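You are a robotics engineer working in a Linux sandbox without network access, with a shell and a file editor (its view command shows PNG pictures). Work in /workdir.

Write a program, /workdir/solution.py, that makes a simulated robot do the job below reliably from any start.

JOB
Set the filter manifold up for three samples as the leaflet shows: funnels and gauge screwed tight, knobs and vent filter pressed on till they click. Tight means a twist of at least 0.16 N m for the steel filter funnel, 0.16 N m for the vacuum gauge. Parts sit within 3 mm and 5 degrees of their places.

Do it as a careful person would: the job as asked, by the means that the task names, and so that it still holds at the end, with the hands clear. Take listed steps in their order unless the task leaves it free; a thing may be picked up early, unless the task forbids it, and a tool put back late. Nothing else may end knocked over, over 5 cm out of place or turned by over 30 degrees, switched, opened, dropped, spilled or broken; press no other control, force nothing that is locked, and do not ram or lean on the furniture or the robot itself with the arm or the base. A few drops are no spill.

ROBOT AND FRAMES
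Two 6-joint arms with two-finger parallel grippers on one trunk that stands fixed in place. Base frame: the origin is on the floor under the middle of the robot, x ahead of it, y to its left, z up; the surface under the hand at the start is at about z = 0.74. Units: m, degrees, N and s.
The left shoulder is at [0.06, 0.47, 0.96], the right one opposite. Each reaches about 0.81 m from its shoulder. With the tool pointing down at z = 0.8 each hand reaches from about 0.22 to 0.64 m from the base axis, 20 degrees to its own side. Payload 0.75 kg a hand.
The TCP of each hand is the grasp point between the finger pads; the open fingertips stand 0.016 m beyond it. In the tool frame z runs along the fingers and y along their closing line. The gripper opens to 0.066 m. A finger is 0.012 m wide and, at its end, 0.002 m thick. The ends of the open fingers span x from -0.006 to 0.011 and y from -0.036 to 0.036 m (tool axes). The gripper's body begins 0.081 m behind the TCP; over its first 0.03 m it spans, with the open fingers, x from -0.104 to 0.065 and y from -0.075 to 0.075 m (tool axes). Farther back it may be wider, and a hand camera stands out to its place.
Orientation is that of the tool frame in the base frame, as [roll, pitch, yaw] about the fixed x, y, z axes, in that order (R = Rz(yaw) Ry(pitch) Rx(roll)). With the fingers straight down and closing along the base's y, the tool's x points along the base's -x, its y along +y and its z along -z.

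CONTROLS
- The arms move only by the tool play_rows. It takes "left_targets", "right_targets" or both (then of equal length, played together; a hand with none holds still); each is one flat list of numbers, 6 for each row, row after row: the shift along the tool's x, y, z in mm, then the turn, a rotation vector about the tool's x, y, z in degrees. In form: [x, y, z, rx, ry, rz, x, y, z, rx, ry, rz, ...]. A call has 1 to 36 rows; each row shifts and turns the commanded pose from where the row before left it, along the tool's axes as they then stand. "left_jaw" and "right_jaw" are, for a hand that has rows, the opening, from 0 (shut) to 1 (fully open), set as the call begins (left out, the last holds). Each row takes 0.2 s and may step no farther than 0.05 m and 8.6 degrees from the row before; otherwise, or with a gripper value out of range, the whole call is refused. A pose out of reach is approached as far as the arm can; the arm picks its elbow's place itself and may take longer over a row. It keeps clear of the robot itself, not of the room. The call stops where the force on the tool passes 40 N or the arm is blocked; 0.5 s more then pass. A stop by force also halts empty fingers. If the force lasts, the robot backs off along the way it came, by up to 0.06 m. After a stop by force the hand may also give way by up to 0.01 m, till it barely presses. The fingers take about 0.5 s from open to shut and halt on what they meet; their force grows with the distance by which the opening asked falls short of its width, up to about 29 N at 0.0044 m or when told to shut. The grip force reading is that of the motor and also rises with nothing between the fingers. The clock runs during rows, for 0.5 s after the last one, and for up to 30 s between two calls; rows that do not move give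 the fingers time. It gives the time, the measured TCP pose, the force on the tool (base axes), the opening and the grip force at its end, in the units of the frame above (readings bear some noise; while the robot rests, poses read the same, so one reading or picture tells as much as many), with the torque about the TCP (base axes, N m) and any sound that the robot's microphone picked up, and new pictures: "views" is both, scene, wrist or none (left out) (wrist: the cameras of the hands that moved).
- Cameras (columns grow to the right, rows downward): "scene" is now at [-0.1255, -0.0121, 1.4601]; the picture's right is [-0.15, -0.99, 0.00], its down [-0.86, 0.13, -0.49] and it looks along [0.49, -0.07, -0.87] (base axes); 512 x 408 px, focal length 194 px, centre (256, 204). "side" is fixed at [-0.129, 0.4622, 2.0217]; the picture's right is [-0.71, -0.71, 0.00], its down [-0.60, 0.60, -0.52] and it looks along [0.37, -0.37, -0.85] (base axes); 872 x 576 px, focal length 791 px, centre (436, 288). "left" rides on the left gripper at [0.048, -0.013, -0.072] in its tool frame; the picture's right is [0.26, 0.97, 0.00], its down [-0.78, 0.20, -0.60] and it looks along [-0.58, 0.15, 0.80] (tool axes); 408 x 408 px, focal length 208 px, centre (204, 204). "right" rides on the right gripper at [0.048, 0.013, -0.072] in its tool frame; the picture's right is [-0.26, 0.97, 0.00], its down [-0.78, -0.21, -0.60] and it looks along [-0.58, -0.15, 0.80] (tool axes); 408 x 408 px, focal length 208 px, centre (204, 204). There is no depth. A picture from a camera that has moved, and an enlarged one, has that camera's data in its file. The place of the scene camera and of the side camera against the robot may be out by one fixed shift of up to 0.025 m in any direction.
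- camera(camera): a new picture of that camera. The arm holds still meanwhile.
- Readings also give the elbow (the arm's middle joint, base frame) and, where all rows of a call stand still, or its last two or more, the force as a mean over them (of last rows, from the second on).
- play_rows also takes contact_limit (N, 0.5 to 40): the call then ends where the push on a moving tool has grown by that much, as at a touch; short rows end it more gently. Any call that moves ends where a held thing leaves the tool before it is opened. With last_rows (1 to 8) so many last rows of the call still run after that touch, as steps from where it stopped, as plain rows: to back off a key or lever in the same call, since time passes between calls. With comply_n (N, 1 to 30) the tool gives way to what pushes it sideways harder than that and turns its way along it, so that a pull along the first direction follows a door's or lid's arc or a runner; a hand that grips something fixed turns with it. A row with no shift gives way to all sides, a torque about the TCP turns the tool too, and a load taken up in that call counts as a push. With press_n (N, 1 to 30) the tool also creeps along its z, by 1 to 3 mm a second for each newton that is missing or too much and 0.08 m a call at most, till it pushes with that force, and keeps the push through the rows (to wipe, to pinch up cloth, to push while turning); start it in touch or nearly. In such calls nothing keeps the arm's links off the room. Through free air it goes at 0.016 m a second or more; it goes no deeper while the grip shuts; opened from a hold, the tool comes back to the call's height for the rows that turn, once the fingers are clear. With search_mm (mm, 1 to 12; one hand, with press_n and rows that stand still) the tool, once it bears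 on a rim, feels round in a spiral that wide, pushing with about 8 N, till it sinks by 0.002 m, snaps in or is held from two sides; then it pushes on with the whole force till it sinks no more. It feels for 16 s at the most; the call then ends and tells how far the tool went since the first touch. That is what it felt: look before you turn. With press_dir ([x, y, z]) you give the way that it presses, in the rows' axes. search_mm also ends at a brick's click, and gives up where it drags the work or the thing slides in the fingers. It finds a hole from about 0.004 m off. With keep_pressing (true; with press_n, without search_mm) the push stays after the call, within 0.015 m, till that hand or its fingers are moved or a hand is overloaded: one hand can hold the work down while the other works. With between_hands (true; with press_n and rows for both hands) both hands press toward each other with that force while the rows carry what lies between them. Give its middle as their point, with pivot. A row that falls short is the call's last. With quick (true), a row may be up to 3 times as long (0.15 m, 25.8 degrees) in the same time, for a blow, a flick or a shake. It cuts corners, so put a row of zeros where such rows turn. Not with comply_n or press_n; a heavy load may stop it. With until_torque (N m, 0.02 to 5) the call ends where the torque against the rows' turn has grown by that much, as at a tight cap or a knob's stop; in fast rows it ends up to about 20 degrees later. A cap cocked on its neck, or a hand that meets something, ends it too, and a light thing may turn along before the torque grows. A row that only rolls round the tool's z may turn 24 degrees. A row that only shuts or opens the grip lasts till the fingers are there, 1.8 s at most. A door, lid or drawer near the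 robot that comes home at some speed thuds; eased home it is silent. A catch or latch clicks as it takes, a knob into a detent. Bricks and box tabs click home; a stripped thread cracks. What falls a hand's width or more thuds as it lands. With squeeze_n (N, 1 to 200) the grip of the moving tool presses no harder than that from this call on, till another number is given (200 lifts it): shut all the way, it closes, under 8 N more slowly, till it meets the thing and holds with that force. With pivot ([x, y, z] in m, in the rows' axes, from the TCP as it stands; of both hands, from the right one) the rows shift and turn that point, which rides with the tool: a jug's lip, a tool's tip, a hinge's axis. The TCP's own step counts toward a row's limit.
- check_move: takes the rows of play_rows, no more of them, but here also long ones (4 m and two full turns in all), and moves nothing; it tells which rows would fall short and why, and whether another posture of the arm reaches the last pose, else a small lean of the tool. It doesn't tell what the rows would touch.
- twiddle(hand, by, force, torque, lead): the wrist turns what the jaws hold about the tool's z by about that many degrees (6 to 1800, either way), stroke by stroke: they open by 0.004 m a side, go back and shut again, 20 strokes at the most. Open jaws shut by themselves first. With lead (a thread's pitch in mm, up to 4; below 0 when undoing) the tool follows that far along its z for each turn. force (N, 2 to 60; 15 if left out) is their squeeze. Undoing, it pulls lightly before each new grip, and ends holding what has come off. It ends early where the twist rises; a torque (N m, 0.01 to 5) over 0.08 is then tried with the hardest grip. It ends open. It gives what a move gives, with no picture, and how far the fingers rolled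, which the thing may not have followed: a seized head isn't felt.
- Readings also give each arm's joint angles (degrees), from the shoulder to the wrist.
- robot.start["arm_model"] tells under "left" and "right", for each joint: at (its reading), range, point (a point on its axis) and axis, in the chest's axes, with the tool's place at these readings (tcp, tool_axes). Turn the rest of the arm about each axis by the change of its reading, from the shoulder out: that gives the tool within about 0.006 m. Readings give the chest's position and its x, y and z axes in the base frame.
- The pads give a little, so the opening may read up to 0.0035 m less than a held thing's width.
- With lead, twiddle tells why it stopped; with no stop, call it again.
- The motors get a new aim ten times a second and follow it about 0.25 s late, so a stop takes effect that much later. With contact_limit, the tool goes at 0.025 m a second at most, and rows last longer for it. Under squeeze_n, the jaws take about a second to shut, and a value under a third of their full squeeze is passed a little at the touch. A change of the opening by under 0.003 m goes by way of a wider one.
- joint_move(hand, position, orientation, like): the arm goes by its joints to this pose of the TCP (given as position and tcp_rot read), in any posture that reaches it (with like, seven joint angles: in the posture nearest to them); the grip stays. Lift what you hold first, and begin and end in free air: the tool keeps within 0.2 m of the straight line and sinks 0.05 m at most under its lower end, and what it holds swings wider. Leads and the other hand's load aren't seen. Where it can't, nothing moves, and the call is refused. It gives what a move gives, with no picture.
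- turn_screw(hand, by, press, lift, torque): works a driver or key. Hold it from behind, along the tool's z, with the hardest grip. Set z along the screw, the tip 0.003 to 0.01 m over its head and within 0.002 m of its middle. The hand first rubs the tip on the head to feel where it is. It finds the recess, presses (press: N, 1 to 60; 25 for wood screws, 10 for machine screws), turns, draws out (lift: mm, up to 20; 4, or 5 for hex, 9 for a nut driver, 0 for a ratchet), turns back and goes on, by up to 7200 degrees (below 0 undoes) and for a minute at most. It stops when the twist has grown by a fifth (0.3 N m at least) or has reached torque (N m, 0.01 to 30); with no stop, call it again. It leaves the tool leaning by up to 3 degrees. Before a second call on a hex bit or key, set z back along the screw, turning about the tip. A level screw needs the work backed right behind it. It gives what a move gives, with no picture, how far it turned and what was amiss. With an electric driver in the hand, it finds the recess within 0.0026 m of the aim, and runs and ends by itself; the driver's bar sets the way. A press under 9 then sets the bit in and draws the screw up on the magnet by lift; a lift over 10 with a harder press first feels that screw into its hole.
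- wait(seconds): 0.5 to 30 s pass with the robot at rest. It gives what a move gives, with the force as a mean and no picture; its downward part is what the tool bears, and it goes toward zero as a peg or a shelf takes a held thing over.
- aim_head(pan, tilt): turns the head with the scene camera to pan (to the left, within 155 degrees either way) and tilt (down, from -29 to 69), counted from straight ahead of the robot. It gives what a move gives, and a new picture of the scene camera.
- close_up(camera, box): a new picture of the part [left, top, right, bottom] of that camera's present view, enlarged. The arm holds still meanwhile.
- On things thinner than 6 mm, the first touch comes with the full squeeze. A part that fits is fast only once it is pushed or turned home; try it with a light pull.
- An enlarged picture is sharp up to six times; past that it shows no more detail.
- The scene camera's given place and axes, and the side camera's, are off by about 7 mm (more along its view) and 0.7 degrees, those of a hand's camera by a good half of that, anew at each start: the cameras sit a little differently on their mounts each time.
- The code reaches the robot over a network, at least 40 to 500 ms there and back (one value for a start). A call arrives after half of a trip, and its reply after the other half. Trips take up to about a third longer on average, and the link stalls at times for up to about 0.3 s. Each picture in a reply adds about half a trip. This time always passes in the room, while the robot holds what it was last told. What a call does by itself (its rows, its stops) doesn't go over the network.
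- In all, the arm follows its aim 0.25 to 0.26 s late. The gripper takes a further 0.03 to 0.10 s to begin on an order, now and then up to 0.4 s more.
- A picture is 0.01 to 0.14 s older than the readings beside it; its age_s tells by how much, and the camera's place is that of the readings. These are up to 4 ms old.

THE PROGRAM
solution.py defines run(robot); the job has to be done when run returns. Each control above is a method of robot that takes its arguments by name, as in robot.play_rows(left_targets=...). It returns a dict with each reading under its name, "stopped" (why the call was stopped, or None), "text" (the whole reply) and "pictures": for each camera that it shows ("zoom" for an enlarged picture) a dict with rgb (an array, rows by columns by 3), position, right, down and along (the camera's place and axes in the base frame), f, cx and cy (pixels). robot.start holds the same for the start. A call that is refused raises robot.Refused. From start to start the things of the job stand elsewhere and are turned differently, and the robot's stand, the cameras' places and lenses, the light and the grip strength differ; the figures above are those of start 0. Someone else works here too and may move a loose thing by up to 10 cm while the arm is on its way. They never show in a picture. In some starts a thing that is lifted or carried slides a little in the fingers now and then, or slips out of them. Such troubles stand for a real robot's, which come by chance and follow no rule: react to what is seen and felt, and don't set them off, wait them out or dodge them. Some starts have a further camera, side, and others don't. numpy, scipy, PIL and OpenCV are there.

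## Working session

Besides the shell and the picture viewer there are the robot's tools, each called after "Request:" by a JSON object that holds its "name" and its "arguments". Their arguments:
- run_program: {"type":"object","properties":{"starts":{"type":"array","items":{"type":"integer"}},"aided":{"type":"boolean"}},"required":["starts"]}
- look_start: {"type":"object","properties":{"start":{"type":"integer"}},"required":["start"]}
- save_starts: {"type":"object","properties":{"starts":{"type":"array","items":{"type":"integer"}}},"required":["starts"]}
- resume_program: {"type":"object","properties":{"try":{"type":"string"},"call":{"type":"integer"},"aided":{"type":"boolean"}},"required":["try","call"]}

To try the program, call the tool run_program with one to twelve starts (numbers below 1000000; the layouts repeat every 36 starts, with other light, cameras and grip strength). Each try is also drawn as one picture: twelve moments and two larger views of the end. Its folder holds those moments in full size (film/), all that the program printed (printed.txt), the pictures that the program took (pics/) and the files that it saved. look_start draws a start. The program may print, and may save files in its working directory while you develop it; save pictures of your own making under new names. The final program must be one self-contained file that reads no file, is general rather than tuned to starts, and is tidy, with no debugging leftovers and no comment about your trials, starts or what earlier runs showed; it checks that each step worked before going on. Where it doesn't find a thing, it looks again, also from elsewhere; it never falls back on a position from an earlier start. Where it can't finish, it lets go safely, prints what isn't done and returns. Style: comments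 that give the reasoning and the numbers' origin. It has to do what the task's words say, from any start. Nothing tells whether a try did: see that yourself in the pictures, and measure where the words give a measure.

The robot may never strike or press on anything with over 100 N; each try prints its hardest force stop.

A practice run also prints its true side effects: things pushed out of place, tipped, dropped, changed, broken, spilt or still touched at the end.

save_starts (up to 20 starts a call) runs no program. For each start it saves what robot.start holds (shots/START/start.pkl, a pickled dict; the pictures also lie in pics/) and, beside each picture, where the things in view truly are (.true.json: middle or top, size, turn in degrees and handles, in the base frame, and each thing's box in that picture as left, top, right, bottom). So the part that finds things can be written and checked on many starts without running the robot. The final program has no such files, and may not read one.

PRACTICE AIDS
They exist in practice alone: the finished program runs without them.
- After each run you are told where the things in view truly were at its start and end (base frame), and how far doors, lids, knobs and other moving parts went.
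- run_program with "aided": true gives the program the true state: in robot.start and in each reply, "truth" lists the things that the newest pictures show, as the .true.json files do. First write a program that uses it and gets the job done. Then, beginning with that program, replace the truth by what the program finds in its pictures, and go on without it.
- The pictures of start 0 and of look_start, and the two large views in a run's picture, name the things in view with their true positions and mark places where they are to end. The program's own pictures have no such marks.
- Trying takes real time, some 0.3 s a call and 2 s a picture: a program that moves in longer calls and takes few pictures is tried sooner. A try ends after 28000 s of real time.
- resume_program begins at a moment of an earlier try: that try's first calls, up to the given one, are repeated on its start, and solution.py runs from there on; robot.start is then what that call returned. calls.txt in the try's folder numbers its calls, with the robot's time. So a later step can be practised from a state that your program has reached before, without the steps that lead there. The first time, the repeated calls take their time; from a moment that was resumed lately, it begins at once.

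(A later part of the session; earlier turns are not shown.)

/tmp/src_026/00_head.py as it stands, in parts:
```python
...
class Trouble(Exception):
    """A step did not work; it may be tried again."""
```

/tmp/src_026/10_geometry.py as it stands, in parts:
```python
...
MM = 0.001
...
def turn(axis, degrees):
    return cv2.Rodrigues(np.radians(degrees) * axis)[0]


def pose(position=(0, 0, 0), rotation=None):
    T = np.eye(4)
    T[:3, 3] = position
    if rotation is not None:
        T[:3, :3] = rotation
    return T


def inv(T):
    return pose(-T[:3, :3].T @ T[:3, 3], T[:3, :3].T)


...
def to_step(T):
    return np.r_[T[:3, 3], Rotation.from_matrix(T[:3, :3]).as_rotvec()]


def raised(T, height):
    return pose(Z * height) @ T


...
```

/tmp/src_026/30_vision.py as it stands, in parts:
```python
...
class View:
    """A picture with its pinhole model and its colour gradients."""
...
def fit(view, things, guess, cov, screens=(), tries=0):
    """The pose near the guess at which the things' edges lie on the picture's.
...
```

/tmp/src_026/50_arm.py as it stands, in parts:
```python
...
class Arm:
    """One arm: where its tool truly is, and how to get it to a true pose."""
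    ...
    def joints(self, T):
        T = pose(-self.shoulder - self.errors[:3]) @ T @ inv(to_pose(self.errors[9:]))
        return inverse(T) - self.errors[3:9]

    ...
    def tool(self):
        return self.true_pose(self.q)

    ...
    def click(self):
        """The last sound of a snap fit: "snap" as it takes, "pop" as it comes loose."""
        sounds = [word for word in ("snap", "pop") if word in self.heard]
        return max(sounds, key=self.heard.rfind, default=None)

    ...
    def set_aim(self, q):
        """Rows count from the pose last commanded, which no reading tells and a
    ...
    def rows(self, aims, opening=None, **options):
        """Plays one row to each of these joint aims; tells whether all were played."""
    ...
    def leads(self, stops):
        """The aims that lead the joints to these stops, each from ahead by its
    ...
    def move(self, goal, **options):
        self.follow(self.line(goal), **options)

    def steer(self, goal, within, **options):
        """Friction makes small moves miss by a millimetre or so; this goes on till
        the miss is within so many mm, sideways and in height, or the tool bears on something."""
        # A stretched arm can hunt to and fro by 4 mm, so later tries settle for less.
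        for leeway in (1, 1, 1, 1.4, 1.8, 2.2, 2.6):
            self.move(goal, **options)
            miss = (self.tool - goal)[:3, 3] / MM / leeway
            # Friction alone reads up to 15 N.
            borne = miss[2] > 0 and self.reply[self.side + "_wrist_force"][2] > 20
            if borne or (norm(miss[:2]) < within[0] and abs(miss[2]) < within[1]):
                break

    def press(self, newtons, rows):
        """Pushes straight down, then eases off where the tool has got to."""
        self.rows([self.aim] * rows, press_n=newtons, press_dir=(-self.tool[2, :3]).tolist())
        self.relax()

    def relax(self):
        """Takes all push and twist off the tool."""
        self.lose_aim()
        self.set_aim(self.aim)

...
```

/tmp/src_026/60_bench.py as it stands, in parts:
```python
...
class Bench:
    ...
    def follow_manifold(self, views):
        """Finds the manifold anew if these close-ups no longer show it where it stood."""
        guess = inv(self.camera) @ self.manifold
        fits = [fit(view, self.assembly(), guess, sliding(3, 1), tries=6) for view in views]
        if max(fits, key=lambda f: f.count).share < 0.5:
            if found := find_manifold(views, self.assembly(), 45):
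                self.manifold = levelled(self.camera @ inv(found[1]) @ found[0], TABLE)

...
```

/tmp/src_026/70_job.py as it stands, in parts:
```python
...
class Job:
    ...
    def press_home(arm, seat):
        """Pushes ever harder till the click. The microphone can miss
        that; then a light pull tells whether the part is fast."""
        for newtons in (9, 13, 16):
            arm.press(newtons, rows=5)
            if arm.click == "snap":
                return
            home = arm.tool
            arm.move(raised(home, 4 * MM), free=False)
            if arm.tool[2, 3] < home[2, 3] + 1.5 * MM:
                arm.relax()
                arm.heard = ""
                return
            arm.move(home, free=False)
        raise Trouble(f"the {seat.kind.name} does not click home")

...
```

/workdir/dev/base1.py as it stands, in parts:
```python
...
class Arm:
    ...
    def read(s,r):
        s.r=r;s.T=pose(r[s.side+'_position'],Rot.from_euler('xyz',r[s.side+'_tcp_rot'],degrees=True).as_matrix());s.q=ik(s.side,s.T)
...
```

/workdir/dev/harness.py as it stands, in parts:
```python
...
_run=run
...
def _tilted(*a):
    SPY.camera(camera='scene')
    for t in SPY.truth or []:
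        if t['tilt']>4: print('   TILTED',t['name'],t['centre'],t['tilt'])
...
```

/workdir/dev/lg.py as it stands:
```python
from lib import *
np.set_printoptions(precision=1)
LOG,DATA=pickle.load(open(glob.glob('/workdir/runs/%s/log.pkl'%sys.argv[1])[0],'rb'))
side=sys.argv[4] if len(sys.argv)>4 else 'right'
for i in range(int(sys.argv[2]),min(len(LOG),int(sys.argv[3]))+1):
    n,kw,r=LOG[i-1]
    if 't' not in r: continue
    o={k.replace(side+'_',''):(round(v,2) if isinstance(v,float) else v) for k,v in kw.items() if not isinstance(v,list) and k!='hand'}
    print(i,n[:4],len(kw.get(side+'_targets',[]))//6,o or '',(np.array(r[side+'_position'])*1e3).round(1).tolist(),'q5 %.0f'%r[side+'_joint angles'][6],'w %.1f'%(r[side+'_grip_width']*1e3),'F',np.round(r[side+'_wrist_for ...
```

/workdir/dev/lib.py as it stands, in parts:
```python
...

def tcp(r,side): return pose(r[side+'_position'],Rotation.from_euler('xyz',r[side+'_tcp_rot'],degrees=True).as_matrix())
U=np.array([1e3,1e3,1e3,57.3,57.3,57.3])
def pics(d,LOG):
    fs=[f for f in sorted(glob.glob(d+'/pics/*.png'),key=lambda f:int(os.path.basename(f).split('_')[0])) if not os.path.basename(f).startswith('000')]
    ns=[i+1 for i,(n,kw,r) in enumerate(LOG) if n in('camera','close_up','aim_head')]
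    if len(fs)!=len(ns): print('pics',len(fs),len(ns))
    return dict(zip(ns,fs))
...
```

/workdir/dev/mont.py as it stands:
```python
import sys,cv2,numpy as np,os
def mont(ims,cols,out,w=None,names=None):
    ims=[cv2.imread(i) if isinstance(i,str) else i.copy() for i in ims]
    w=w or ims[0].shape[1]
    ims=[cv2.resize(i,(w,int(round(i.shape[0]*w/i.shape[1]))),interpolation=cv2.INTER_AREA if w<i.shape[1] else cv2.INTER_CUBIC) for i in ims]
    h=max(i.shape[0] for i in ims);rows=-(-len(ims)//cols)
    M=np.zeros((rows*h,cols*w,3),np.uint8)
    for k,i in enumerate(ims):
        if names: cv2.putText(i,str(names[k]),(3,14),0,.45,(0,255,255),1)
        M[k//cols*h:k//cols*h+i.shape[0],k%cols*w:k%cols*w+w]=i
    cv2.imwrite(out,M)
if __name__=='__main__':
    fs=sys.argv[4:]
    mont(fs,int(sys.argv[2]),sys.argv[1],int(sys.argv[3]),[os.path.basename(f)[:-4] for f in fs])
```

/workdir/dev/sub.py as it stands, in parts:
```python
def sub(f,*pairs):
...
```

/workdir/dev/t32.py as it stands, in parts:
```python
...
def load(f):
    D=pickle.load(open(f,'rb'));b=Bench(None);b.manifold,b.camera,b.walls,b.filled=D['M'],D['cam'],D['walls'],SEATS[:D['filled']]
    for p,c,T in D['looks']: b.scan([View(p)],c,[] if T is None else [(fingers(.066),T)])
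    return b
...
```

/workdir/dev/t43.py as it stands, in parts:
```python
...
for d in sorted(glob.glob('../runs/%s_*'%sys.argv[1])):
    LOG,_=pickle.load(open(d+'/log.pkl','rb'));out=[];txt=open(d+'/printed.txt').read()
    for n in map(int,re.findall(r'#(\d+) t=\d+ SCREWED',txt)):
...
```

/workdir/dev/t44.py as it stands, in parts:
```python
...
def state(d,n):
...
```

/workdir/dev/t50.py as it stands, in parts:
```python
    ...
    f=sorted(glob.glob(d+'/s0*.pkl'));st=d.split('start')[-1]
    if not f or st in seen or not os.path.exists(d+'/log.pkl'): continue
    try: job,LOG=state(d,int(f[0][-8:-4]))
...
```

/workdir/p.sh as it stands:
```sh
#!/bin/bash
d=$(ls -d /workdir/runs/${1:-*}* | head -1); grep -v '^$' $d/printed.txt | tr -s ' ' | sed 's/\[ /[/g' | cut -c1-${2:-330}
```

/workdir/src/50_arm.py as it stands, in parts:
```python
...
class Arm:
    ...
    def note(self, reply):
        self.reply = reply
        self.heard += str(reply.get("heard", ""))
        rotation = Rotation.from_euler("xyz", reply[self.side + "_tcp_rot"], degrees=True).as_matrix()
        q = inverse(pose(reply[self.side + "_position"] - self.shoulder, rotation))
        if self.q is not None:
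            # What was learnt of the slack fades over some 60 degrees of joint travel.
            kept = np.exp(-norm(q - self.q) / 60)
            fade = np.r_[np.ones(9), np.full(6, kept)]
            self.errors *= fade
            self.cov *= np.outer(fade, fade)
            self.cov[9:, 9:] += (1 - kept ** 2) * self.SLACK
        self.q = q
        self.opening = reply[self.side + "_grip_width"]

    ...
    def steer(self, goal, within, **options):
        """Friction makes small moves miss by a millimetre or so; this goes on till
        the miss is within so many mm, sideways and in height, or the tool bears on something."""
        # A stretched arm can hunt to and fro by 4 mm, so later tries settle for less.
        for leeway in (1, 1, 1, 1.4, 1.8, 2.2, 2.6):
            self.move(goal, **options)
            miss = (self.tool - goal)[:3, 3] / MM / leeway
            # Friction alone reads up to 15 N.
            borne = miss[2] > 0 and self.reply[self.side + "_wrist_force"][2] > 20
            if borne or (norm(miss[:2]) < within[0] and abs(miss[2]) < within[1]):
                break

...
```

```bash
cd /workdir; ./p.sh 026_start122 130 | sed -n '/PLAN vent/,/PLAN support/p' | grep -v missing; python dev/lg.py 026_start122 122 133 right | cut -c1-170;  python dev/lg.py 026_start122 158 170 right | cut -c1-170; echo; ./p.sh 026_start144 130 | sed -n '/PLAN vent/,/PLAN support/p' | grep -v missing; python dev/lg.py 026_start144 138 148 right | cut -c1-170
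```

```text
#116 t=297 PLAN vent cost 4.1 R0 yaw 15->90 [286.1 -266.1] 
 #118 fit sight_part vent sh 0.86 n 83 sur 1.5 [-0.3 -3.7 1.4 -0. -0. 0. ]
 #120 fit sight_part vent sh 0.89 n 117 sur 0.3 [0.2 -0.5 -0.2 -0. 0. -0. ]
 PLAN view yaw 90 cost 3.9
 #124 fit look vent sh 0.79 n 92 sur 0.7 [0.9 0.2 0.3 0.2 0.1 -0. ]
 #124 fit sight_manifold sh 0.60 n 750 sur 2.2 [1.2 -2.3 0.5 0. 0.1 -0.1]
 #126 fit look vent sh 0.84 n 97 sur 0.1 [0. -0. -0. -0.1 -0.1 0. ]
 #126 fit sight_manifold sh 0.58 n 800 sur 0.9 [-0.3 0.2 0.4 0. 0.1 0. ]
 #128 t=325 play_rows: None heard: snap
#128 t=325 LOWERED vent off [0.3 -0.1 -0.4] lean 0.2 w 30.4 g 33 F [-0.8, -1.5, 4.6] tw 0.03
#130 t=328 PRESSED snap off [0.2 -0.2 -0.2] lean 0.2 w 30.4 g 33 F [0.4, -0.3, -3.7] tw 0.03
 #131 t=329 play_rows: None heard: pop
 #133 fit sight_manifold sh 0.62 n 898 sur 0.6 [0.3 -0.3 -0.1 0. 0. -0. ]
 #133 fit inspect vent sh 0.90 n 91 sur 0.5 [0.4 0.5 0.1 0.4 0.4 -0. ]
 #133 fit perched vent sh 0.89 n 90 sur 1.3 [0.3 0.5 -3.9 0.5 0.4 -0.1]
 fit paint vent 1.0
Setback: the vent filter has popped loose.
#133 t=332 CLEAR []
#141 t=341 PLAN vent cost 8.5 R0 yaw 0->-90 [465.7 -383.9] 
 #143 fit sight_part vent sh 0.22 n 10 sur 0.9 [1.6 -4.3 0.1 -0. -0. 0. ]
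Setback: the vent filter is not where it was.
#143 t=355 CLEAR []
 #153 fit sight_manifold sh 0.83 n 359 sur 1.4 [1.2 0.9 -0.3 -0. 0.1 -0. ]
 #153 fit inspect vent sh 0.62 n 57 sur 1.0 [0.6 0.2 1.1 -0.9 -0.2 0. ]
 #153 fit perched vent sh 0.61 n 56 sur 0.9 [0.7 0.1 -2.7 -1.1 -0.2 -0.1]
 fit paint vent 1.0
 #155 fit sight_part vent sh 0.62 n 60 sur 0.2 [-0. 0. -0.1 0. -0. -0. ]
 #157 fit sight_part vent sh 0.75 n 98 sur 0.3 [0.1 -0.2 0.1 0. -0. 0. ]
 #159 t=384 play_rows: None heard: snap
 #162 t=388 play_rows: None heard: pop
 #163 t=390 play_rows: None heard: snap
#165 t=392 PRESSED popsnap off [-0.1 -0.3 0.7] lean 0.7 w 30.2 g 33 F [-1.4, 0.2, -1.5] tw 0.01
 #168 fit sight_manifold sh 0.84 n 381 sur 0.5 [0. -0.1 -0.1 -0.1 0.1 0. ]
 #168 fit inspect vent sh 0.64 n 65 sur 0.8 [0.2 -0.1 0.9 -0.9 -0. 0. ]
 #168 fit perched vent sh 0.65 n 66 sur 1.0 [0.3 -0.2 -2.9 -1.2 -0.2 0.2]
 fit paint vent 1.0
#168 t=396 PLAN support cost 4.1 R0 yaw -15->60 [298.3 -80.5] 
122 play 3 {'squeeze_n': 200, 'jaw': 0.0} [303.9, -266.6, 763.8] q5 22 w 30.4 F [-1, 1, 4] Mz -0.05  
123 play 23  [432.6, -355.6, 852.1] q5 -75 w 30.4 F [0, 0, 1] Mz 0.0  
125 play 7  [434.7, -358.2, 834.3] q5 -75 w 30.4 F [1, 1, 1] Mz 0.02  
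127 play 4  [434.2, -358.3, 831.2] q5 -75 w 30.4 F [0, -1, 0] Mz 0.02  
128 play 6  [434.3, -358.1, 821.8] q5 -75 w 30.4 F [-1, -2, 5] Mz 0.03  snap
129 play 5 {'press_n': 9} [434.4, -358.1, 821.6] q5 -75 w 30.4 F [-3, -2, 14] Mz 0.03  
130 join 0  [434.2, -358.1, 822.0] q5 -75 w 30.4 F [0, 0, -4] Mz 0.03  
131 play 3 {'squeeze_n': 200, 'jaw': 0.73} [434.7, -357.1, 822.2] q5 -75 w 48.4 F [0, 0, 0] Mz -0.02  pop
132 play 9  [435.3, -357.6, 859.2] q5 -75 w 48.4 F [0, 0, -2] Mz 0.0  
158 play 5  [435.0, -363.0, 823.1] q5 106 w 48.4 F [0, 0, 1] Mz -0.06  
159 play 3 {'squeeze_n': 200, 'jaw': 0.0} [434.5, -363.2, 822.8] q5 105 w 30.2 F [0, 0, 6] Mz -0.01  snap
160 play 5 {'press_n': 9} [434.6, -363.3, 822.6] q5 105 w 30.2 F [-4, -1, 13] Mz 0.05  
161 join 0  [434.4, -363.3, 822.6] q5 105 w 30.2 F [-2, -1, -1] Mz 0.0  
162 play 5  [435.0, -363.0, 825.2] q5 105 w 30.2 F [-2, -1, -2] Mz 0.02  pop
163 play 4  [434.6, -363.5, 822.6] q5 105 w 30.2 F [0, -2, 8] Mz 0.0  snap
164 play 5 {'press_n': 13} [434.7, -363.6, 822.3] q5 105 w 30.2 F [-4, -2, 18] Mz 0.04  
165 join 0  [434.5, -363.5, 822.7] q5 105 w 30.2 F [-1, 0, -2] Mz 0.01  
166 play 3 {'squeeze_n': 200, 'jaw': 0.73} [436.4, -362.8, 822.7] q5 105 w 48.3 F [1, -1, 0] Mz 0.02  
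167 play 9  [437.4, -362.2, 858.3] q5 105 w 48.3 F [0, 0, -1] Mz 0.0  
169 play 22 {'jaw': 0.91} [312.3, -75.3, 789.1] q5 70 w 60.3 F [0, 0, 1] Mz -0.02  

#130 t=301 PLAN vent cost 5.7 R12 yaw 150->90 [285.2 -241. ] 
 #133 fit sight_part vent sh 0.85 n 82 sur 1.4 [2.9 -1. 1.3 -0. 0.1 -0. ]
 #135 fit sight_part vent sh 0.77 n 99 sur 1.1 [0.3 0.1 -0.7 -0.1 0.1 0. ]
 PLAN view yaw 90 cost 4.5
 #139 fit look vent sh 0.76 n 81 sur 0.6 [0.7 0.1 -0.3 -0. -0.2 -0. ]
 #139 fit sight_manifold sh 0.59 n 739 sur 2.8 [2.6 -2.7 0.6 -0.1 -0.2 -0.1]
 #141 fit look vent sh 0.72 n 78 sur 0.1 [-0.1 0. -0. 0. 0.2 -0. ]
 #141 fit sight_manifold sh 0.57 n 760 sur 0.9 [0.4 -0.1 0.1 0. -0. 0. ]
 #143 t=330 play_rows: None heard: snap
#143 t=330 LOWERED vent off [0.3 -0.2 0.1] lean 0.1 w 30.5 g 26 F [-2.0, -0.4, 6.5] tw -0.04
#145 t=332 PRESSED snap off [-0. -0.3 0.3] lean 0.2 w 30.5 g 26 F [-0.7, 1.0, -4.6] tw -0.02
 #146 t=334 play_rows: None heard: pop
 #148 fit sight_manifold sh 0.56 n 777 sur 0.9 [0.2 -0.2 0.4 -0. -0. -0.1]
 #148 fit inspect vent sh 0.84 n 86 sur 0.9 [0.1 -0.2 1.4 0.2 0.4 -0. ]
 #148 fit perched vent sh 0.83 n 86 sur 0.9 [0.1 -0.3 -2.5 0.1 0.4 -0.1]
 fit paint vent 1.0
Setback: the vent filter has popped loose.
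#148 t=336 CLEAR []
 #158 fit sight_manifold sh 0.82 n 351 sur 1.7 [1.9 1.4 0.8 0.2 -0.1 -0.1]
 #158 fit inspect vent sh 0.61 n 56 sur 1.8 [0.4 0.4 2.3 -1.6 0. -0.1]
 #158 fit perched vent sh 0.62 n 56 sur 0.7 [0.6 0.3 -1.3 -2.2 -0.4 -0.2]
 fit paint vent 1.0
 #160 fit sight_part vent sh 0.60 n 56 sur 0.3 [-0.1 0.2 0.2 -0. -0. 0. ]
 #162 fit sight_part vent sh 0.66 n 80 sur 0.4 [0.3 -0.3 -0.3 0. -0. -0. ]
 #167 t=369 play_rows: None heard: snap
#168 t=370 PRESSED snap off [0.1 0.1 2. ] lean 1.8 w 30.5 g 26 F [-0.9, -0.1, 1.1] tw 0.01
 #171 fit sight_manifold sh 0.85 n 391 sur 0.5 [0.1 0. 0.3 -0. 0. -0. ]
 #171 fit inspect vent sh 0.61 n 59 sur 1.5 [0.2 0.4 2. -1.3 -0.2 0. ]
 #171 fit perched vent sh 0.62 n 60 sur 0.6 [0.3 0.2 -1.5 -1.9 -0.3 -0.1]
 fit paint vent 1.0
#171 t=374 PLAN support cost 4.9 R12 yaw 60->60 [328.3 96.9] 
138 play 21  [429.7, -361.6, 852.4] q5 -91 w 30.5 F [-1, 0, 2] Mz -0.02  
140 play 7  [434.0, -363.8, 833.9] q5 -92 w 30.5 F [-1, 1, 1] Mz 0.0  
142 play 4  [434.8, -363.8, 831.1] q5 -92 w 30.5 F [0, 0, 1] Mz -0.03  
143 play 6  [434.2, -364.1, 822.6] q5 -93 w 30.5 F [-2, 0, 6] Mz -0.01  snap
144 play 5 {'press_n': 9} [434.2, -364.3, 822.4] q5 -93 w 30.5 F [-4, -1, 13] Mz 0.03  
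145 join 0  [433.9, -364.3, 822.8] q5 -93 w 30.5 F [-1, 1, -5] Mz -0.05  
146 play 3 {'squeeze_n': 200, 'jaw': 0.73} [435.3, -364.5, 822.9] q5 -93 w 47.6 F [0, -1, -1] Mz 0.03  pop
147 play 8  [436.7, -364.2, 857.5] q5 -91 w 47.6 F [0, 0, -2] Mz 0.01  
```

```bash
cd /workdir/dev; cat > t53.py <<'E'
from lib import *
import re
R=[];seq=Counter()
for d in sorted(glob.glob('../runs/02[0136]_*')+glob.glob('../runs/01[57]_*')):
    LOG,_=pickle.load(open(d+'/log.pkl','rb'));txt=open(d+'/printed.txt').read()
    for n in map(int,re.findall(r'#(\d+) t=\d+ PRESSED',txt)):
        side=LOG[n-1][1].get('hand')
        if not side: continue
        g=lambda i,k:LOG[i-1][2][side+'_'+k]
        w=g(n,'grip_width');j=n
        while LOG[j-1][0]!='camera': j-=1
        s=' '.join(('P%d'%LOG[i][1]['press_n'] if 'press_n' in LOG[i][1] else 'J' if LOG[i][0][0]=='j' else 'G' if side+'_jaw' in LOG[i][1] else 'm')+str(LOG[i][2].get('heard','')) for i in range(j,n+2))
        seq['vent' if w>.027 else 'knob',re.sub('^(m )+','',s)]+=1
        R.append((w>.027,g(n-1,'wrist_force')[2],g(n,'wrist_force')[2],1e3*(g(n,'position')[2]-g(n-1,'position')[2]),1e3*(g(n+1,'position')[2]-g(n,'position')[2]),g(n+1,'wrist_force')[2]))
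R=np.array(R)
for v in(0,1): print(np.percentile(R[R[:,0]==v,1:],[0,5,25,50,75,95,100],axis=0).T.round(1))
for k,v in sorted(seq.items()): print(v,k)
E
python t53.py
```

```text
[[ 0.6  9.2 11.1 12.  13.  15.  18.7]
 [-6.7 -4.1 -1.4  0.3  1.7  3.6 19.6]
 [-0.4 -0.1  0.   0.1  0.1  0.2  0.3]
 [-6.1 -0.2  0.   0.1  0.1  0.2  0.5]
 [-1.5 -1.1 -0.6 -0.3  0.   0.5  1.8]]
[[ 8.2  8.8 10.2 11.3 12.6 13.8 18.5]
 [-4.6 -3.6 -1.4  1.3  2.5  4.   6. ]
 [-0.1  0.   0.1  0.1  0.2  0.4  0.4]
 [-0.6 -0.1  0.   0.1  0.1  0.2  0.4]
 [-1.5 -1.2 -0.6 -0.3  0.   0.5  1.1]]
1 ('knob', 'P5 J P9 Jsnap G m')
2 ('knob', 'P5 J P9snap J G m')
15 ('knob', 'P5snap J P9 J G m')
5 ('knob', 'P9 J m m P13snap J G m')
1 ('knob', 'P9 Jsnap G m')
50 ('knob', 'P9snap J G m')
133 ('knob', 'msnap P9 J G m')
1 ('knob', 'msnap P9 J Gpop m')
1 ('vent', 'G P9snap J G m')
1 ('vent', 'Gsnap P9 J mpop msnap P13 J G m')
1 ('vent', 'P5snap J P9 J G m')
2 ('vent', 'P9snap J G m')
64 ('vent', 'msnap P9 J G m')
2 ('vent', 'msnap P9 J Gpop m')
```

```bash
cd /workdir; python - <<'E'
exec(open('dev/sub.py').read())
sub('src/50_arm.py',(('    def press(self','    def relax'),'''    def press(self, newtons, rows):
        """Pushes straight down, then eases off to the aim that would just have led the tool there.
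        Eased off any more, the arm may pull by 4 N, which opens a snap fit."""
        self.rows([self.aim] * rows, press_n=newtons, press_dir=(-self.tool[2, :3]).tolist())
        aims, _ = self.leads([self.joints(raised(self.tool, -0.5 * MM))])
        self.set_aim(aims[0])

'''))
sub('src/70_job.py',(('        """Pushes ever harder','        raise Trouble(f"the {seat.kind.name} does not click'),'''        """Pushes ever harder till the click. A part may have clicked home unheard; then it
        resists a light pull, and does so twice running, as sticking joints seldom do."""
        resisted = 0
        for newtons in (9, 13, 16, 16):
            arm.press(newtons, rows=5)
            if arm.click == "snap" or resisted == 2:
                return
            home = arm.tool
            arm.move(raised(home, 4 * MM), free=False)
            resisted = resisted + 1 if arm.tool[2, 3] < home[2, 3] + 1.5 * MM else 0
            arm.move(home, free=False)
'''))
E
./p.sh 026_start120 130 | grep -B16 -A3 "does not go" | grep -v missing; python dev/lg.py 026_start120 415 460 right | cut -c1-100; ./p.sh 026_start123 250 | grep -B15 -A5 "does not go" | grep -v missing; python dev/lg.py 026_start123 292 334 right | cut -c1-100
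```

```text
#396 t=902 PLAN ring cost 3.2 R0 yaw 45->60 [627.6 -231.1] 
 #398 fit sight_part ring sh 0.92 n 131 sur 0.4 [-0.9 -1. 0.3 0. -0. 0. ]
 #400 fit sight_part ring sh 0.95 n 163 sur 0.5 [0.2 0.2 -0.3 -0. 0. 0. ]
 PLAN view yaw 90 cost 2.8
 #410 fit look ring sh 0.86 n 132 sur 0.5 [0.2 -0.1 -0.5 -0. -1.2 0. ]
 #410 fit sight_manifold sh 0.66 n 1023 sur 0.7 [0.6 -0.4 -0.1 0.1 -0. -0.1]
 #412 fit look ring sh 0.88 n 137 sur 0.6 [-0.1 -0.1 0. -0.6 0.3 -0. ]
 #412 fit sight_manifold sh 0.63 n 1050 sur 0.9 [-0.3 0.2 -0.1 0.1 0.1 0. ]
 #427 fit look ring sh 0.86 n 134 sur 0.2 [0. -0.1 -0. -0.2 0.2 -0. ]
 #427 fit sight_manifold sh 0.65 n 1072 sur 0.6 [0.3 0. 0.1 0. 0. 0. ]
 #429 fit look ring sh 0.88 n 138 sur 0.4 [-0.1 -0. 0.1 -0.4 0.3 -0. ]
 #429 fit sight_manifold sh 0.65 n 1083 sur 0.6 [-0.2 -0.1 -0.1 -0. 0. 0. ]
 #442 fit look ring sh 0.84 n 128 sur 0.6 [0.2 0.1 -0.1 0.4 -1. -0. ]
 #442 fit sight_manifold sh 0.64 n 1056 sur 0.3 [0.1 0. 0.1 0. 0. 0. ]
 #444 fit look ring sh 0.91 n 142 sur 0.4 [-0.3 -0. 0.2 -0. 1.1 0. ]
 #444 fit sight_manifold sh 0.65 n 1123 sur 0.8 [0.2 0.1 -0.3 -0. 0.1 0. ]
Setback: the seal ring does not go onto its seat.
#456 t=995 CLEAR [('r', [509.0, -223.0, 856.0], 41.6)]
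#470 t=1016 PLAN ring cost 3.3 R0 yaw -15->-60 [547.5 -548. ] 
 #472 fit sight_part ring sh 0.92 n 131 sur 0.9 [-1.3 0.3 -0.9 0. 0. -0. ]
415 play 3  [483.1, -243.7, 843.8] q5 -66 w 41.6 F [-3, -2, 0] Mz 0.05  
416 play 4  [483.9, -245.5, 843.8] q5 -66 w 41.6 F [4, 2, 0] Mz -0.06  
417 play 5  [484.7, -245.6, 843.1] q5 -66 w 41.6 F [-1, -1, 7] Mz 0.0  
418 play 5  [484.7, -245.6, 843.0] q5 -66 w 41.6 F [0, -2, 8] Mz 0.05  
419 play 5  [484.8, -245.5, 843.0] q5 -66 w 41.6 F [0, -2, 9] Mz 0.0  
420 play 5  [484.9, -245.4, 843.0] q5 -66 w 41.6 F [0, -2, 8] Mz 0.06  
421 play 5  [484.8, -245.4, 843.0] q5 -66 w 41.6 F [0, -2, 6] Mz 0.0  
422 play 5  [484.8, -244.0, 843.2] q5 -66 w 41.6 F [-2, -3, 2] Mz -0.04  
423 play 5  [484.9, -244.0, 843.1] q5 -66 w 41.6 F [-2, 0, 6] Mz 0.04  
424 play 6 {'press_n': 5} [484.9, -244.0, 843.0] q5 -66 w 41.6 F [0, 1, 6] Mz 0.02  
425 join 0  [484.7, -244.1, 843.2] q5 -66 w 41.6 F [3, 1, 3] Mz 0.03  
426 play 6  [480.3, -246.3, 853.4] q5 -66 w 41.6 F [0, 0, -2] Mz -0.02  
428 play 5  [481.6, -245.5, 849.4] q5 -66 w 41.6 F [-2, -1, 0] Mz -0.03  
430 play 5  [482.4, -246.0, 843.8] q5 -66 w 41.6 F [-5, -2, 2] Mz -0.04  
431 play 4  [483.8, -245.3, 843.6] q5 -67 w 41.6 F [-3, -1, 2] Mz -0.03  
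432 play 5  [484.3, -245.0, 843.3] q5 -67 w 41.6 F [-1, -2, 11] Mz 0.01  
433 play 5  [484.7, -244.7, 843.5] q5 -67 w 41.6 F [-5, -3, 7] Mz -0.05  
434 play 5  [485.0, -244.4, 843.6] q5 -67 w 41.6 F [-4, -2, 4] Mz -0.07  
435 play 5  [485.2, -244.6, 843.2] q5 -67 w 41.6 F [0, -2, 13] Mz 0.0  
436 play 5  [485.1, -244.5, 843.3] q5 -67 w 41.6 F [-4, -3, 7] Mz 0.02  
437 play 5  [485.1, -244.3, 843.5] q5 -67 w 41.6 F [-5, -3, 5] Mz 0.03  
438 play 5  [485.1, -244.4, 843.5] q5 -67 w 41.6 F [-2, -1, 6] Mz -0.06  
439 play 6 {'press_n': 5} [485.2, -244.3, 843.4] q5 -67 w 41.6 F [-2, -2, 7] Mz -0.07  
440 join 0  [485.1, -244.4, 843.5] q5 -67 w 41.6 F [1, 0, 5] Mz -0.01  
441 play 6  [483.3, -243.9, 855.9] q5 -66 w 41.6 F [0, 0, -1] Mz 0.05  
443 play 5  [481.1, -244.1, 845.5] q5 -65 w 41.6 F [1, 0, 1] Mz 0.02  
445 play 5  [482.8, -244.2, 843.8] q5 -67 w 41.6 F [2, 1, 0] Mz -0.02  
446 play 4  [484.1, -245.0, 843.8] q5 -67 w 41.6 F [-4, -2, -1] Mz 0.03  
447 play 5  [485.9, -243.3, 843.3] q5 -67 w 41.6 F [-1, 0, 5] Mz -0.02  
448 play 5  [486.0, -243.2, 843.1] q5 -67 w 41.6 F [-1, -1, 4] Mz 0.0  
449 play 5  [485.9, -243.3, 843.1] q5 -67 w 41.6 F [1, 2, 7] Mz -0.04  
450 play 5  [485.2, -243.8, 843.1] q5 -67 w 41.6 F [0, 0, 3] Mz 0.08  
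451 play 5  [485.0, -244.1, 842.9] q5 -67 w 41.6 F [0, 0, 11] Mz 0.02  
452 play 5  [485.0, -244.1, 842.9] q5 -67 w 41.6 F [1, -1, 10] Mz 0.09  
453 play 5  [485.0, -244.0, 842.9] q5 -67 w 41.6 F [0, -1, 11] Mz 0.03  
454 play 6 {'press_n': 5} [484.7, -244.0, 843.0] q5 -67 w 41.6 F [2, 0, 4] Mz -0.01  
455 join 0  [484.6, -244.1, 843.1] q5 -67 w 41.6 F [1, 1, 0] Mz 0.0  
456 play 6  [484.1, -243.9, 857.6] q5 -67 w 41.6 F [0, 0, -1] Mz -0.06  
457 join 0  [483.6, -244.1, 857.8] q5 -67 w 41.6 F [0, 1, -1] Mz -0.01  
458 play 28  [522.6, -573.7, 778.3] q5 -3 w 41.6 F [-2, 0, 2] Mz 0.03  
459 play 10 {'press_n': 3} [523.1, -573.7, 758.0] q5 -3 w 41.6 F [-2, 0, 1] Mz 0.07  
460 join 0  [523.0, -574.0, 758.0] q5 -3 w 41.6 F [-1, 1, -1] Mz -0.03  
 #280 fit sight_part holder sh 0.71 n 96 sur 1.4 [-0.5 1.2 1.5 0. -0. 0. ]
 #282 fit sight_part holder sh 0.79 n 117 sur 0.2 [0.3 -0. -0. -0. -0.1 -0. ]
 PLAN view yaw 60 cost 8.2
 #287 fit look holder sh 0.72 n 118 sur 1.7 [-0.1 0.2 1.9 0.3 -2.3 -0. ]
 #287 fit sight_manifold sh 0.70 n 446 sur 1.1 [0.3 0.1 0.1 -0.2 -0. 0.1]
 #289 fit look holder sh 0.71 n 127 sur 0.7 [0.3 0.2 0.5 0.1 -1.1 0. ]
 #289 fit sight_manifold sh 0.73 n 512 sur 0.9 [0.1 -0.2 0.3 -0.1 0. 0.1]
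 #301 fit look holder sh 0.71 n 128 sur 0.3 [0.1 0. -0. -0.2 -0.6 0. ]
 #301 fit sight_manifold sh 0.71 n 506 sur 0.5 [-0.2 0.1 -0.2 -0. 0. 0. ]
 #303 fit look holder sh 0.65 n 117 sur 0.1 [-0. -0. -0.1 -0. -0.3 0. ]
 #303 fit sight_manifold sh 0.73 n 519 sur 0.5 [0. -0.2 0.1 -0. 0. 0. ]
 #315 fit look holder sh 0.70 n 126 sur 0.4 [-0.1 -0.1 -0.3 -0.2 0.2 0. ]
 #315 fit sight_manifold sh 0.74 n 525 sur 0.8 [0.3 0. 0.1 -0.1 -0. 0. ]
 #317 fit look holder sh 0.75 n 135 sur 1.1 [0.2 0. 0.3 0.8 -2.2 -0. ]
 #317 fit sight_manifold sh 0.72 n 534 sur 0.4 [-0. -0. -0.1 -0. 0. -0. ]
Setback: the membrane holder does not go onto its seat.
#328 t=717 CLEAR [('r', [432.0, -322.0, 841.0], 42.6)]
 #331 t=727 play_rows: None right hand out of reach, approached as far as the arm can: row 7 (row 7: joint 2 at its end (1 is at the shoulder); short by 0.0 m and 0.0 degrees)
#342 t=738 PLAN holder cost 3.6 R0 yaw 0->-45 [563.5 -413.7] 
 #344 fit sight_part holder sh 0.81 n 139 sur 1.3 [-0.7 2.4 1.3 0.1 -0.1 0. ]
 #346 fit sight_part holder sh 0.81 n 167 sur 0.6 [-0.1 -0.2 0.2 0.1 -0.1 0. ]
292 play 5  [438.6, -336.2, 830.2] q5 -27 w 42.6 F [-2, 0, 7] Mz 0.02  
293 play 4  [440.1, -335.7, 830.3] q5 -27 w 42.6 F [-4, 1, 10] Mz 0.05  
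294 play 4  [440.1, -335.7, 830.3] q5 -27 w 42.6 F [2, 1, 5] Mz 0.01  
295 play 4  [440.2, -336.1, 829.5] q5 -27 w 42.6 F [3, 1, 9] Mz -0.02  
296 play 4  [438.7, -336.2, 829.8] q5 -27 w 42.6 F [0, -1, 4] Mz 0.05  
297 play 4  [439.9, -335.8, 829.6] q5 -27 w 42.6 F [-4, -2, 4] Mz 0.03  
298 play 6 {'press_n': 5} [440.1, -335.8, 829.6] q5 -27 w 42.6 F [-4, -1, 7] Mz 0.04  
299 join 0  [440.0, -335.8, 829.7] q5 -27 w 42.6 F [1, 1, 2] Mz 0.03  
300 play 6  [437.0, -337.0, 840.5] q5 -28 w 42.6 F [2, 0, -1] Mz -0.03  
302 play 5  [439.5, -335.5, 836.2] q5 -28 w 42.6 F [-3, -1, 0] Mz 0.06  
304 play 4  [438.6, -335.2, 832.2] q5 -27 w 42.6 F [0, 0, 1] Mz -0.03  
305 play 4  [438.2, -336.2, 832.6] q5 -27 w 42.6 F [-3, 0, 1] Mz -0.04  
306 play 5  [439.8, -335.9, 829.7] q5 -27 w 42.6 F [-2, -1, 2] Mz 0.02  
307 play 4  [439.3, -336.3, 829.6] q5 -27 w 42.6 F [0, 1, 3] Mz 0.02  
308 play 4  [439.0, -336.3, 829.6] q5 -27 w 42.6 F [-1, 0, 4] Mz 0.01  
309 play 4  [438.1, -336.7, 829.9] q5 -27 w 42.6 F [-2, -1, 6] Mz -0.01  
310 play 4  [438.3, -336.7, 829.9] q5 -27 w 42.6 F [-1, 1, 6] Mz -0.04  
311 play 4  [438.3, -336.8, 829.7] q5 -27 w 42.6 F [1, 1, 8] Mz -0.01  
312 play 6 {'press_n': 5} [438.2, -336.8, 829.7] q5 -27 w 42.6 F [2, 0, 6] Mz -0.02  
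313 join 0  [438.1, -336.7, 829.9] q5 -27 w 42.6 F [1, 0, -1] Mz 0.01  
314 play 6  [438.4, -336.5, 841.9] q5 -28 w 42.6 F [1, -1, -2] Mz -0.04  
316 play 5  [438.8, -336.7, 835.7] q5 -28 w 42.6 F [0, 0, 1] Mz 0.03  
318 play 6  [438.8, -335.5, 834.6] q5 -26 w 42.6 F [-3, -1, 2] Mz 0.02  
319 play 4  [439.5, -336.0, 833.9] q5 -27 w 42.6 F [-3, -1, 1] Mz -0.04  
320 play 5  [439.8, -335.7, 829.7] q5 -27 w 42.6 F [-1, 0, 7] Mz 0.02  
321 play 4  [439.9, -335.6, 829.7] q5 -27 w 42.6 F [-4, -1, 5] Mz -0.02  
322 play 4  [440.0, -335.6, 829.7] q5 -26 w 42.6 F [0, 1, 7] Mz 0.04  
323 play 4  [439.8, -335.8, 829.6] q5 -26 w 42.6 F [3, 2, 11] Mz -0.01  
324 play 4  [439.6, -335.9, 829.6] q5 -26 w 42.6 F [1, 1, 8] Mz 0.01  
325 play 4  [439.4, -336.2, 829.1] q5 -26 w 42.6 F [3, 2, 10] Mz -0.01  
326 play 6 {'press_n': 5} [439.2, -336.2, 829.1] q5 -26 w 42.6 F [3, 2, 6] Mz 0.02  
327 join 0  [438.9, -336.5, 829.4] q5 -26 w 42.6 F [-2, -1, 1] Mz -0.05  
328 play 6  [438.7, -335.5, 840.9] q5 -27 w 42.6 F [0, 0, -2] Mz 0.01  
329 join 0  [439.3, -335.2, 840.6] q5 -27 w 42.6 F [2, 0, 0] Mz -0.04  
330 play 29  [580.3, -436.0, 773.9] q5 50 w 42.6 F [-6, 1, 1] Mz -0.05  
331 play 10 {'press_n': 3} [580.7, -436.0, 762.7] q5 50 w 42.6 F [-1, 0, 0] Mz -0.03  
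332 join 0  [579.9, -435.9, 763.3] q5 50 w 42.6 F [2, 0, -1] Mz 0.01  
333 play 3 {'squeeze_n': 200, 'jaw': 0.91} [579.1, -435.7, 761.4] q5 50 w 59.6 F [-1, 0, 0] Mz -0.02
334 play 8  [574.4, -435.6, 783.6] q5 51 w 59.6 F [5, -1, -2] Mz 0.03  
```

```bash
cd /workdir/dev; grep -l search_mm *.py ../runs/*/calls.txt 2>/dev/null | head; cat > t54.py <<'E'
from lib import *
import re
C={}
for d in sorted(glob.glob('../runs/02[0136]_*')+glob.glob('../runs/01[57]_*')) if len(sys.argv)<2 else sorted(glob.glob('../runs/%s_*'%sys.argv[1])):
    n=None
    for l in open(d+'/printed.txt'):
        if 'PLAN view' in l: n=set()
        elif n is not None:
            m=re.search(r'#(\d+) fit (look|sight_load) (\w+)',l)
            if m: n.add(m[1]);k=m[3]
            if 'LOWERED' in l: C.setdefault(k,Counter())[len(n)//2]+=1;n=None
            elif 'does not go' in l: C.setdefault(k,Counter())[9]+=1;n=None;print(d,k)
            elif 'Setback' in l: n=None
for k,v in C.items(): print(k,sorted(v.items()))
E
python t54.py; cat ../runs/0{15,17,20,21,23,26}_*/printed.txt | grep Setback | sed 's/row [0-9]*//' | cut -c1-110 | sort | uniq -c | sort -rn
```

```text
../runs/026_start120 ring
../runs/026_start123 holder
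knob [(1, 203), (2, 6)]
gauge [(1, 68), (2, 1)]
vent [(1, 68), (2, 1)]
support [(1, 207)]
holder [(1, 203), (2, 3), (3, 1), (9, 1)]
ring [(1, 205), (2, 1), (9, 1)]
funnel [(1, 197), (2, 1)]
lid [(1, 186), (2, 3)]
     28 Setback: the right hand was stopped: stopped in  (right hand): the held thing left the tool; the commanded pos
     27 Setback: no funnel is in sight and in reach.
      9 Setback: the valve knob is not where it was.
      7 Setback: no seal ring is in sight and in reach.
      6 Setback: the left hand was stopped: stopped in  (left hand): the held thing left the tool; the commanded pose 
      5 Setback: the funnel is not where it was.
      5 Setback: the filter support is not where it was.
      4 Setback: the vent filter is not where it was.
      4 Setback: the membrane holder is not where it was.
      3 Setback: the right hand was stopped: stopped in  (right hand): the force on the tool passed its limit at 40 N 
      2 Setback: the vent filter has popped loose.
      2 Setback: no valve knob is in sight and in reach.
      1 Setback: the valve knob does not click home.
      1 Setback: the vacuum gauge is not where it was.
      1 Setback: the seal ring does not sit right.
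      1 Setback: the seal ring does not go onto its seat.
      1 Setback: the right hand was stopped: stopped in  (right hand): the force on the tool passed its limit at 44 N 
      1 Setback: the membrane holder does not go onto its seat.
      1 Setback: the funnel has slipped.
      1 Setback: the fingers missed the valve knob.
      1 Setback: the fingers missed the membrane holder.
      1 Setback: the filter support does not sit right.
```

```bash
cd /workdir; python - <<'E'
exec(open('dev/sub.py').read())
sub('src/50_arm.py',(('    def steer(self','            miss = (self.tool - goal)'),'''    def steer(self, goal, within, free=True):
        """Friction makes small moves miss by a millimetre or so; this goes on till
        the miss is within so many mm, sideways and in height, or the tool bears on something."""
        # In free air a stretched arm can hunt to and fro by 4 mm, so later tries settle for less.
        for leeway in (1, 1, 1, 1.4, 1.8, 2.2, 2.6) if free else (1, 1, 1, 1):
            self.move(goal, free=free)
'''))
E
cat > dev/e12.py <<'E'
# injected faults
def experiment(robot):
    done=Counter();old=Job.inspect
    def inspect(job,arm,seat):
        done[seat.kind]+=1
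        if done[seat.kind]==1: raise Trouble('INJECTED after '+seat.kind.name)
        old(job,arm,seat)
    Job.inspect=inspect
    rows=Arm.rows;cnt=Counter()
    def new(arm,aims,opening=None,**o):
        r=rows(arm,aims,opening,**o)
        if 'until_torque' in o:
            cnt[arm.load.kind]+=1
            if cnt[arm.load.kind] in (3,14): raise Trouble('INJECTED in screwing')
        return r
    Arm.rows=new
    _run(robot);_tilted()
E
./build.sh dev/e12.py; cd dev; cat > t55.py <<'E'
from t44 import *
for d,n,r in (('023_start47',537,range(514,520)),('023_start110',94,range(97,103))):
    d='/workdir/runs/'+d;job,LOG=state(d,n);b=job.bench;P=pics(d,LOG);M=b.manifold.copy()
    V=[View(pic(P[k])) for k in r]
    for dx,dy,a in((.06,-.05,15),(0,.02,0)):
        b.manifold=M@pose((dx,dy,0),turn(Z,a));t=time.time();b.follow_manifold(V);print((to_step(inv(M)@b.manifold)*U).round(1),round(time.time()-t))
E
python t55.py
```

```text
[-1.2  0.5 -0.   0.  -0.   0.1] 33
[-1.2  0.5 -0.   0.  -0.   0.1] 34
[ 1.  -1.4 -0.   0.   0.   0.1] 17
[ 1.  -1.4 -0.   0.   0.   0.1] 22
```

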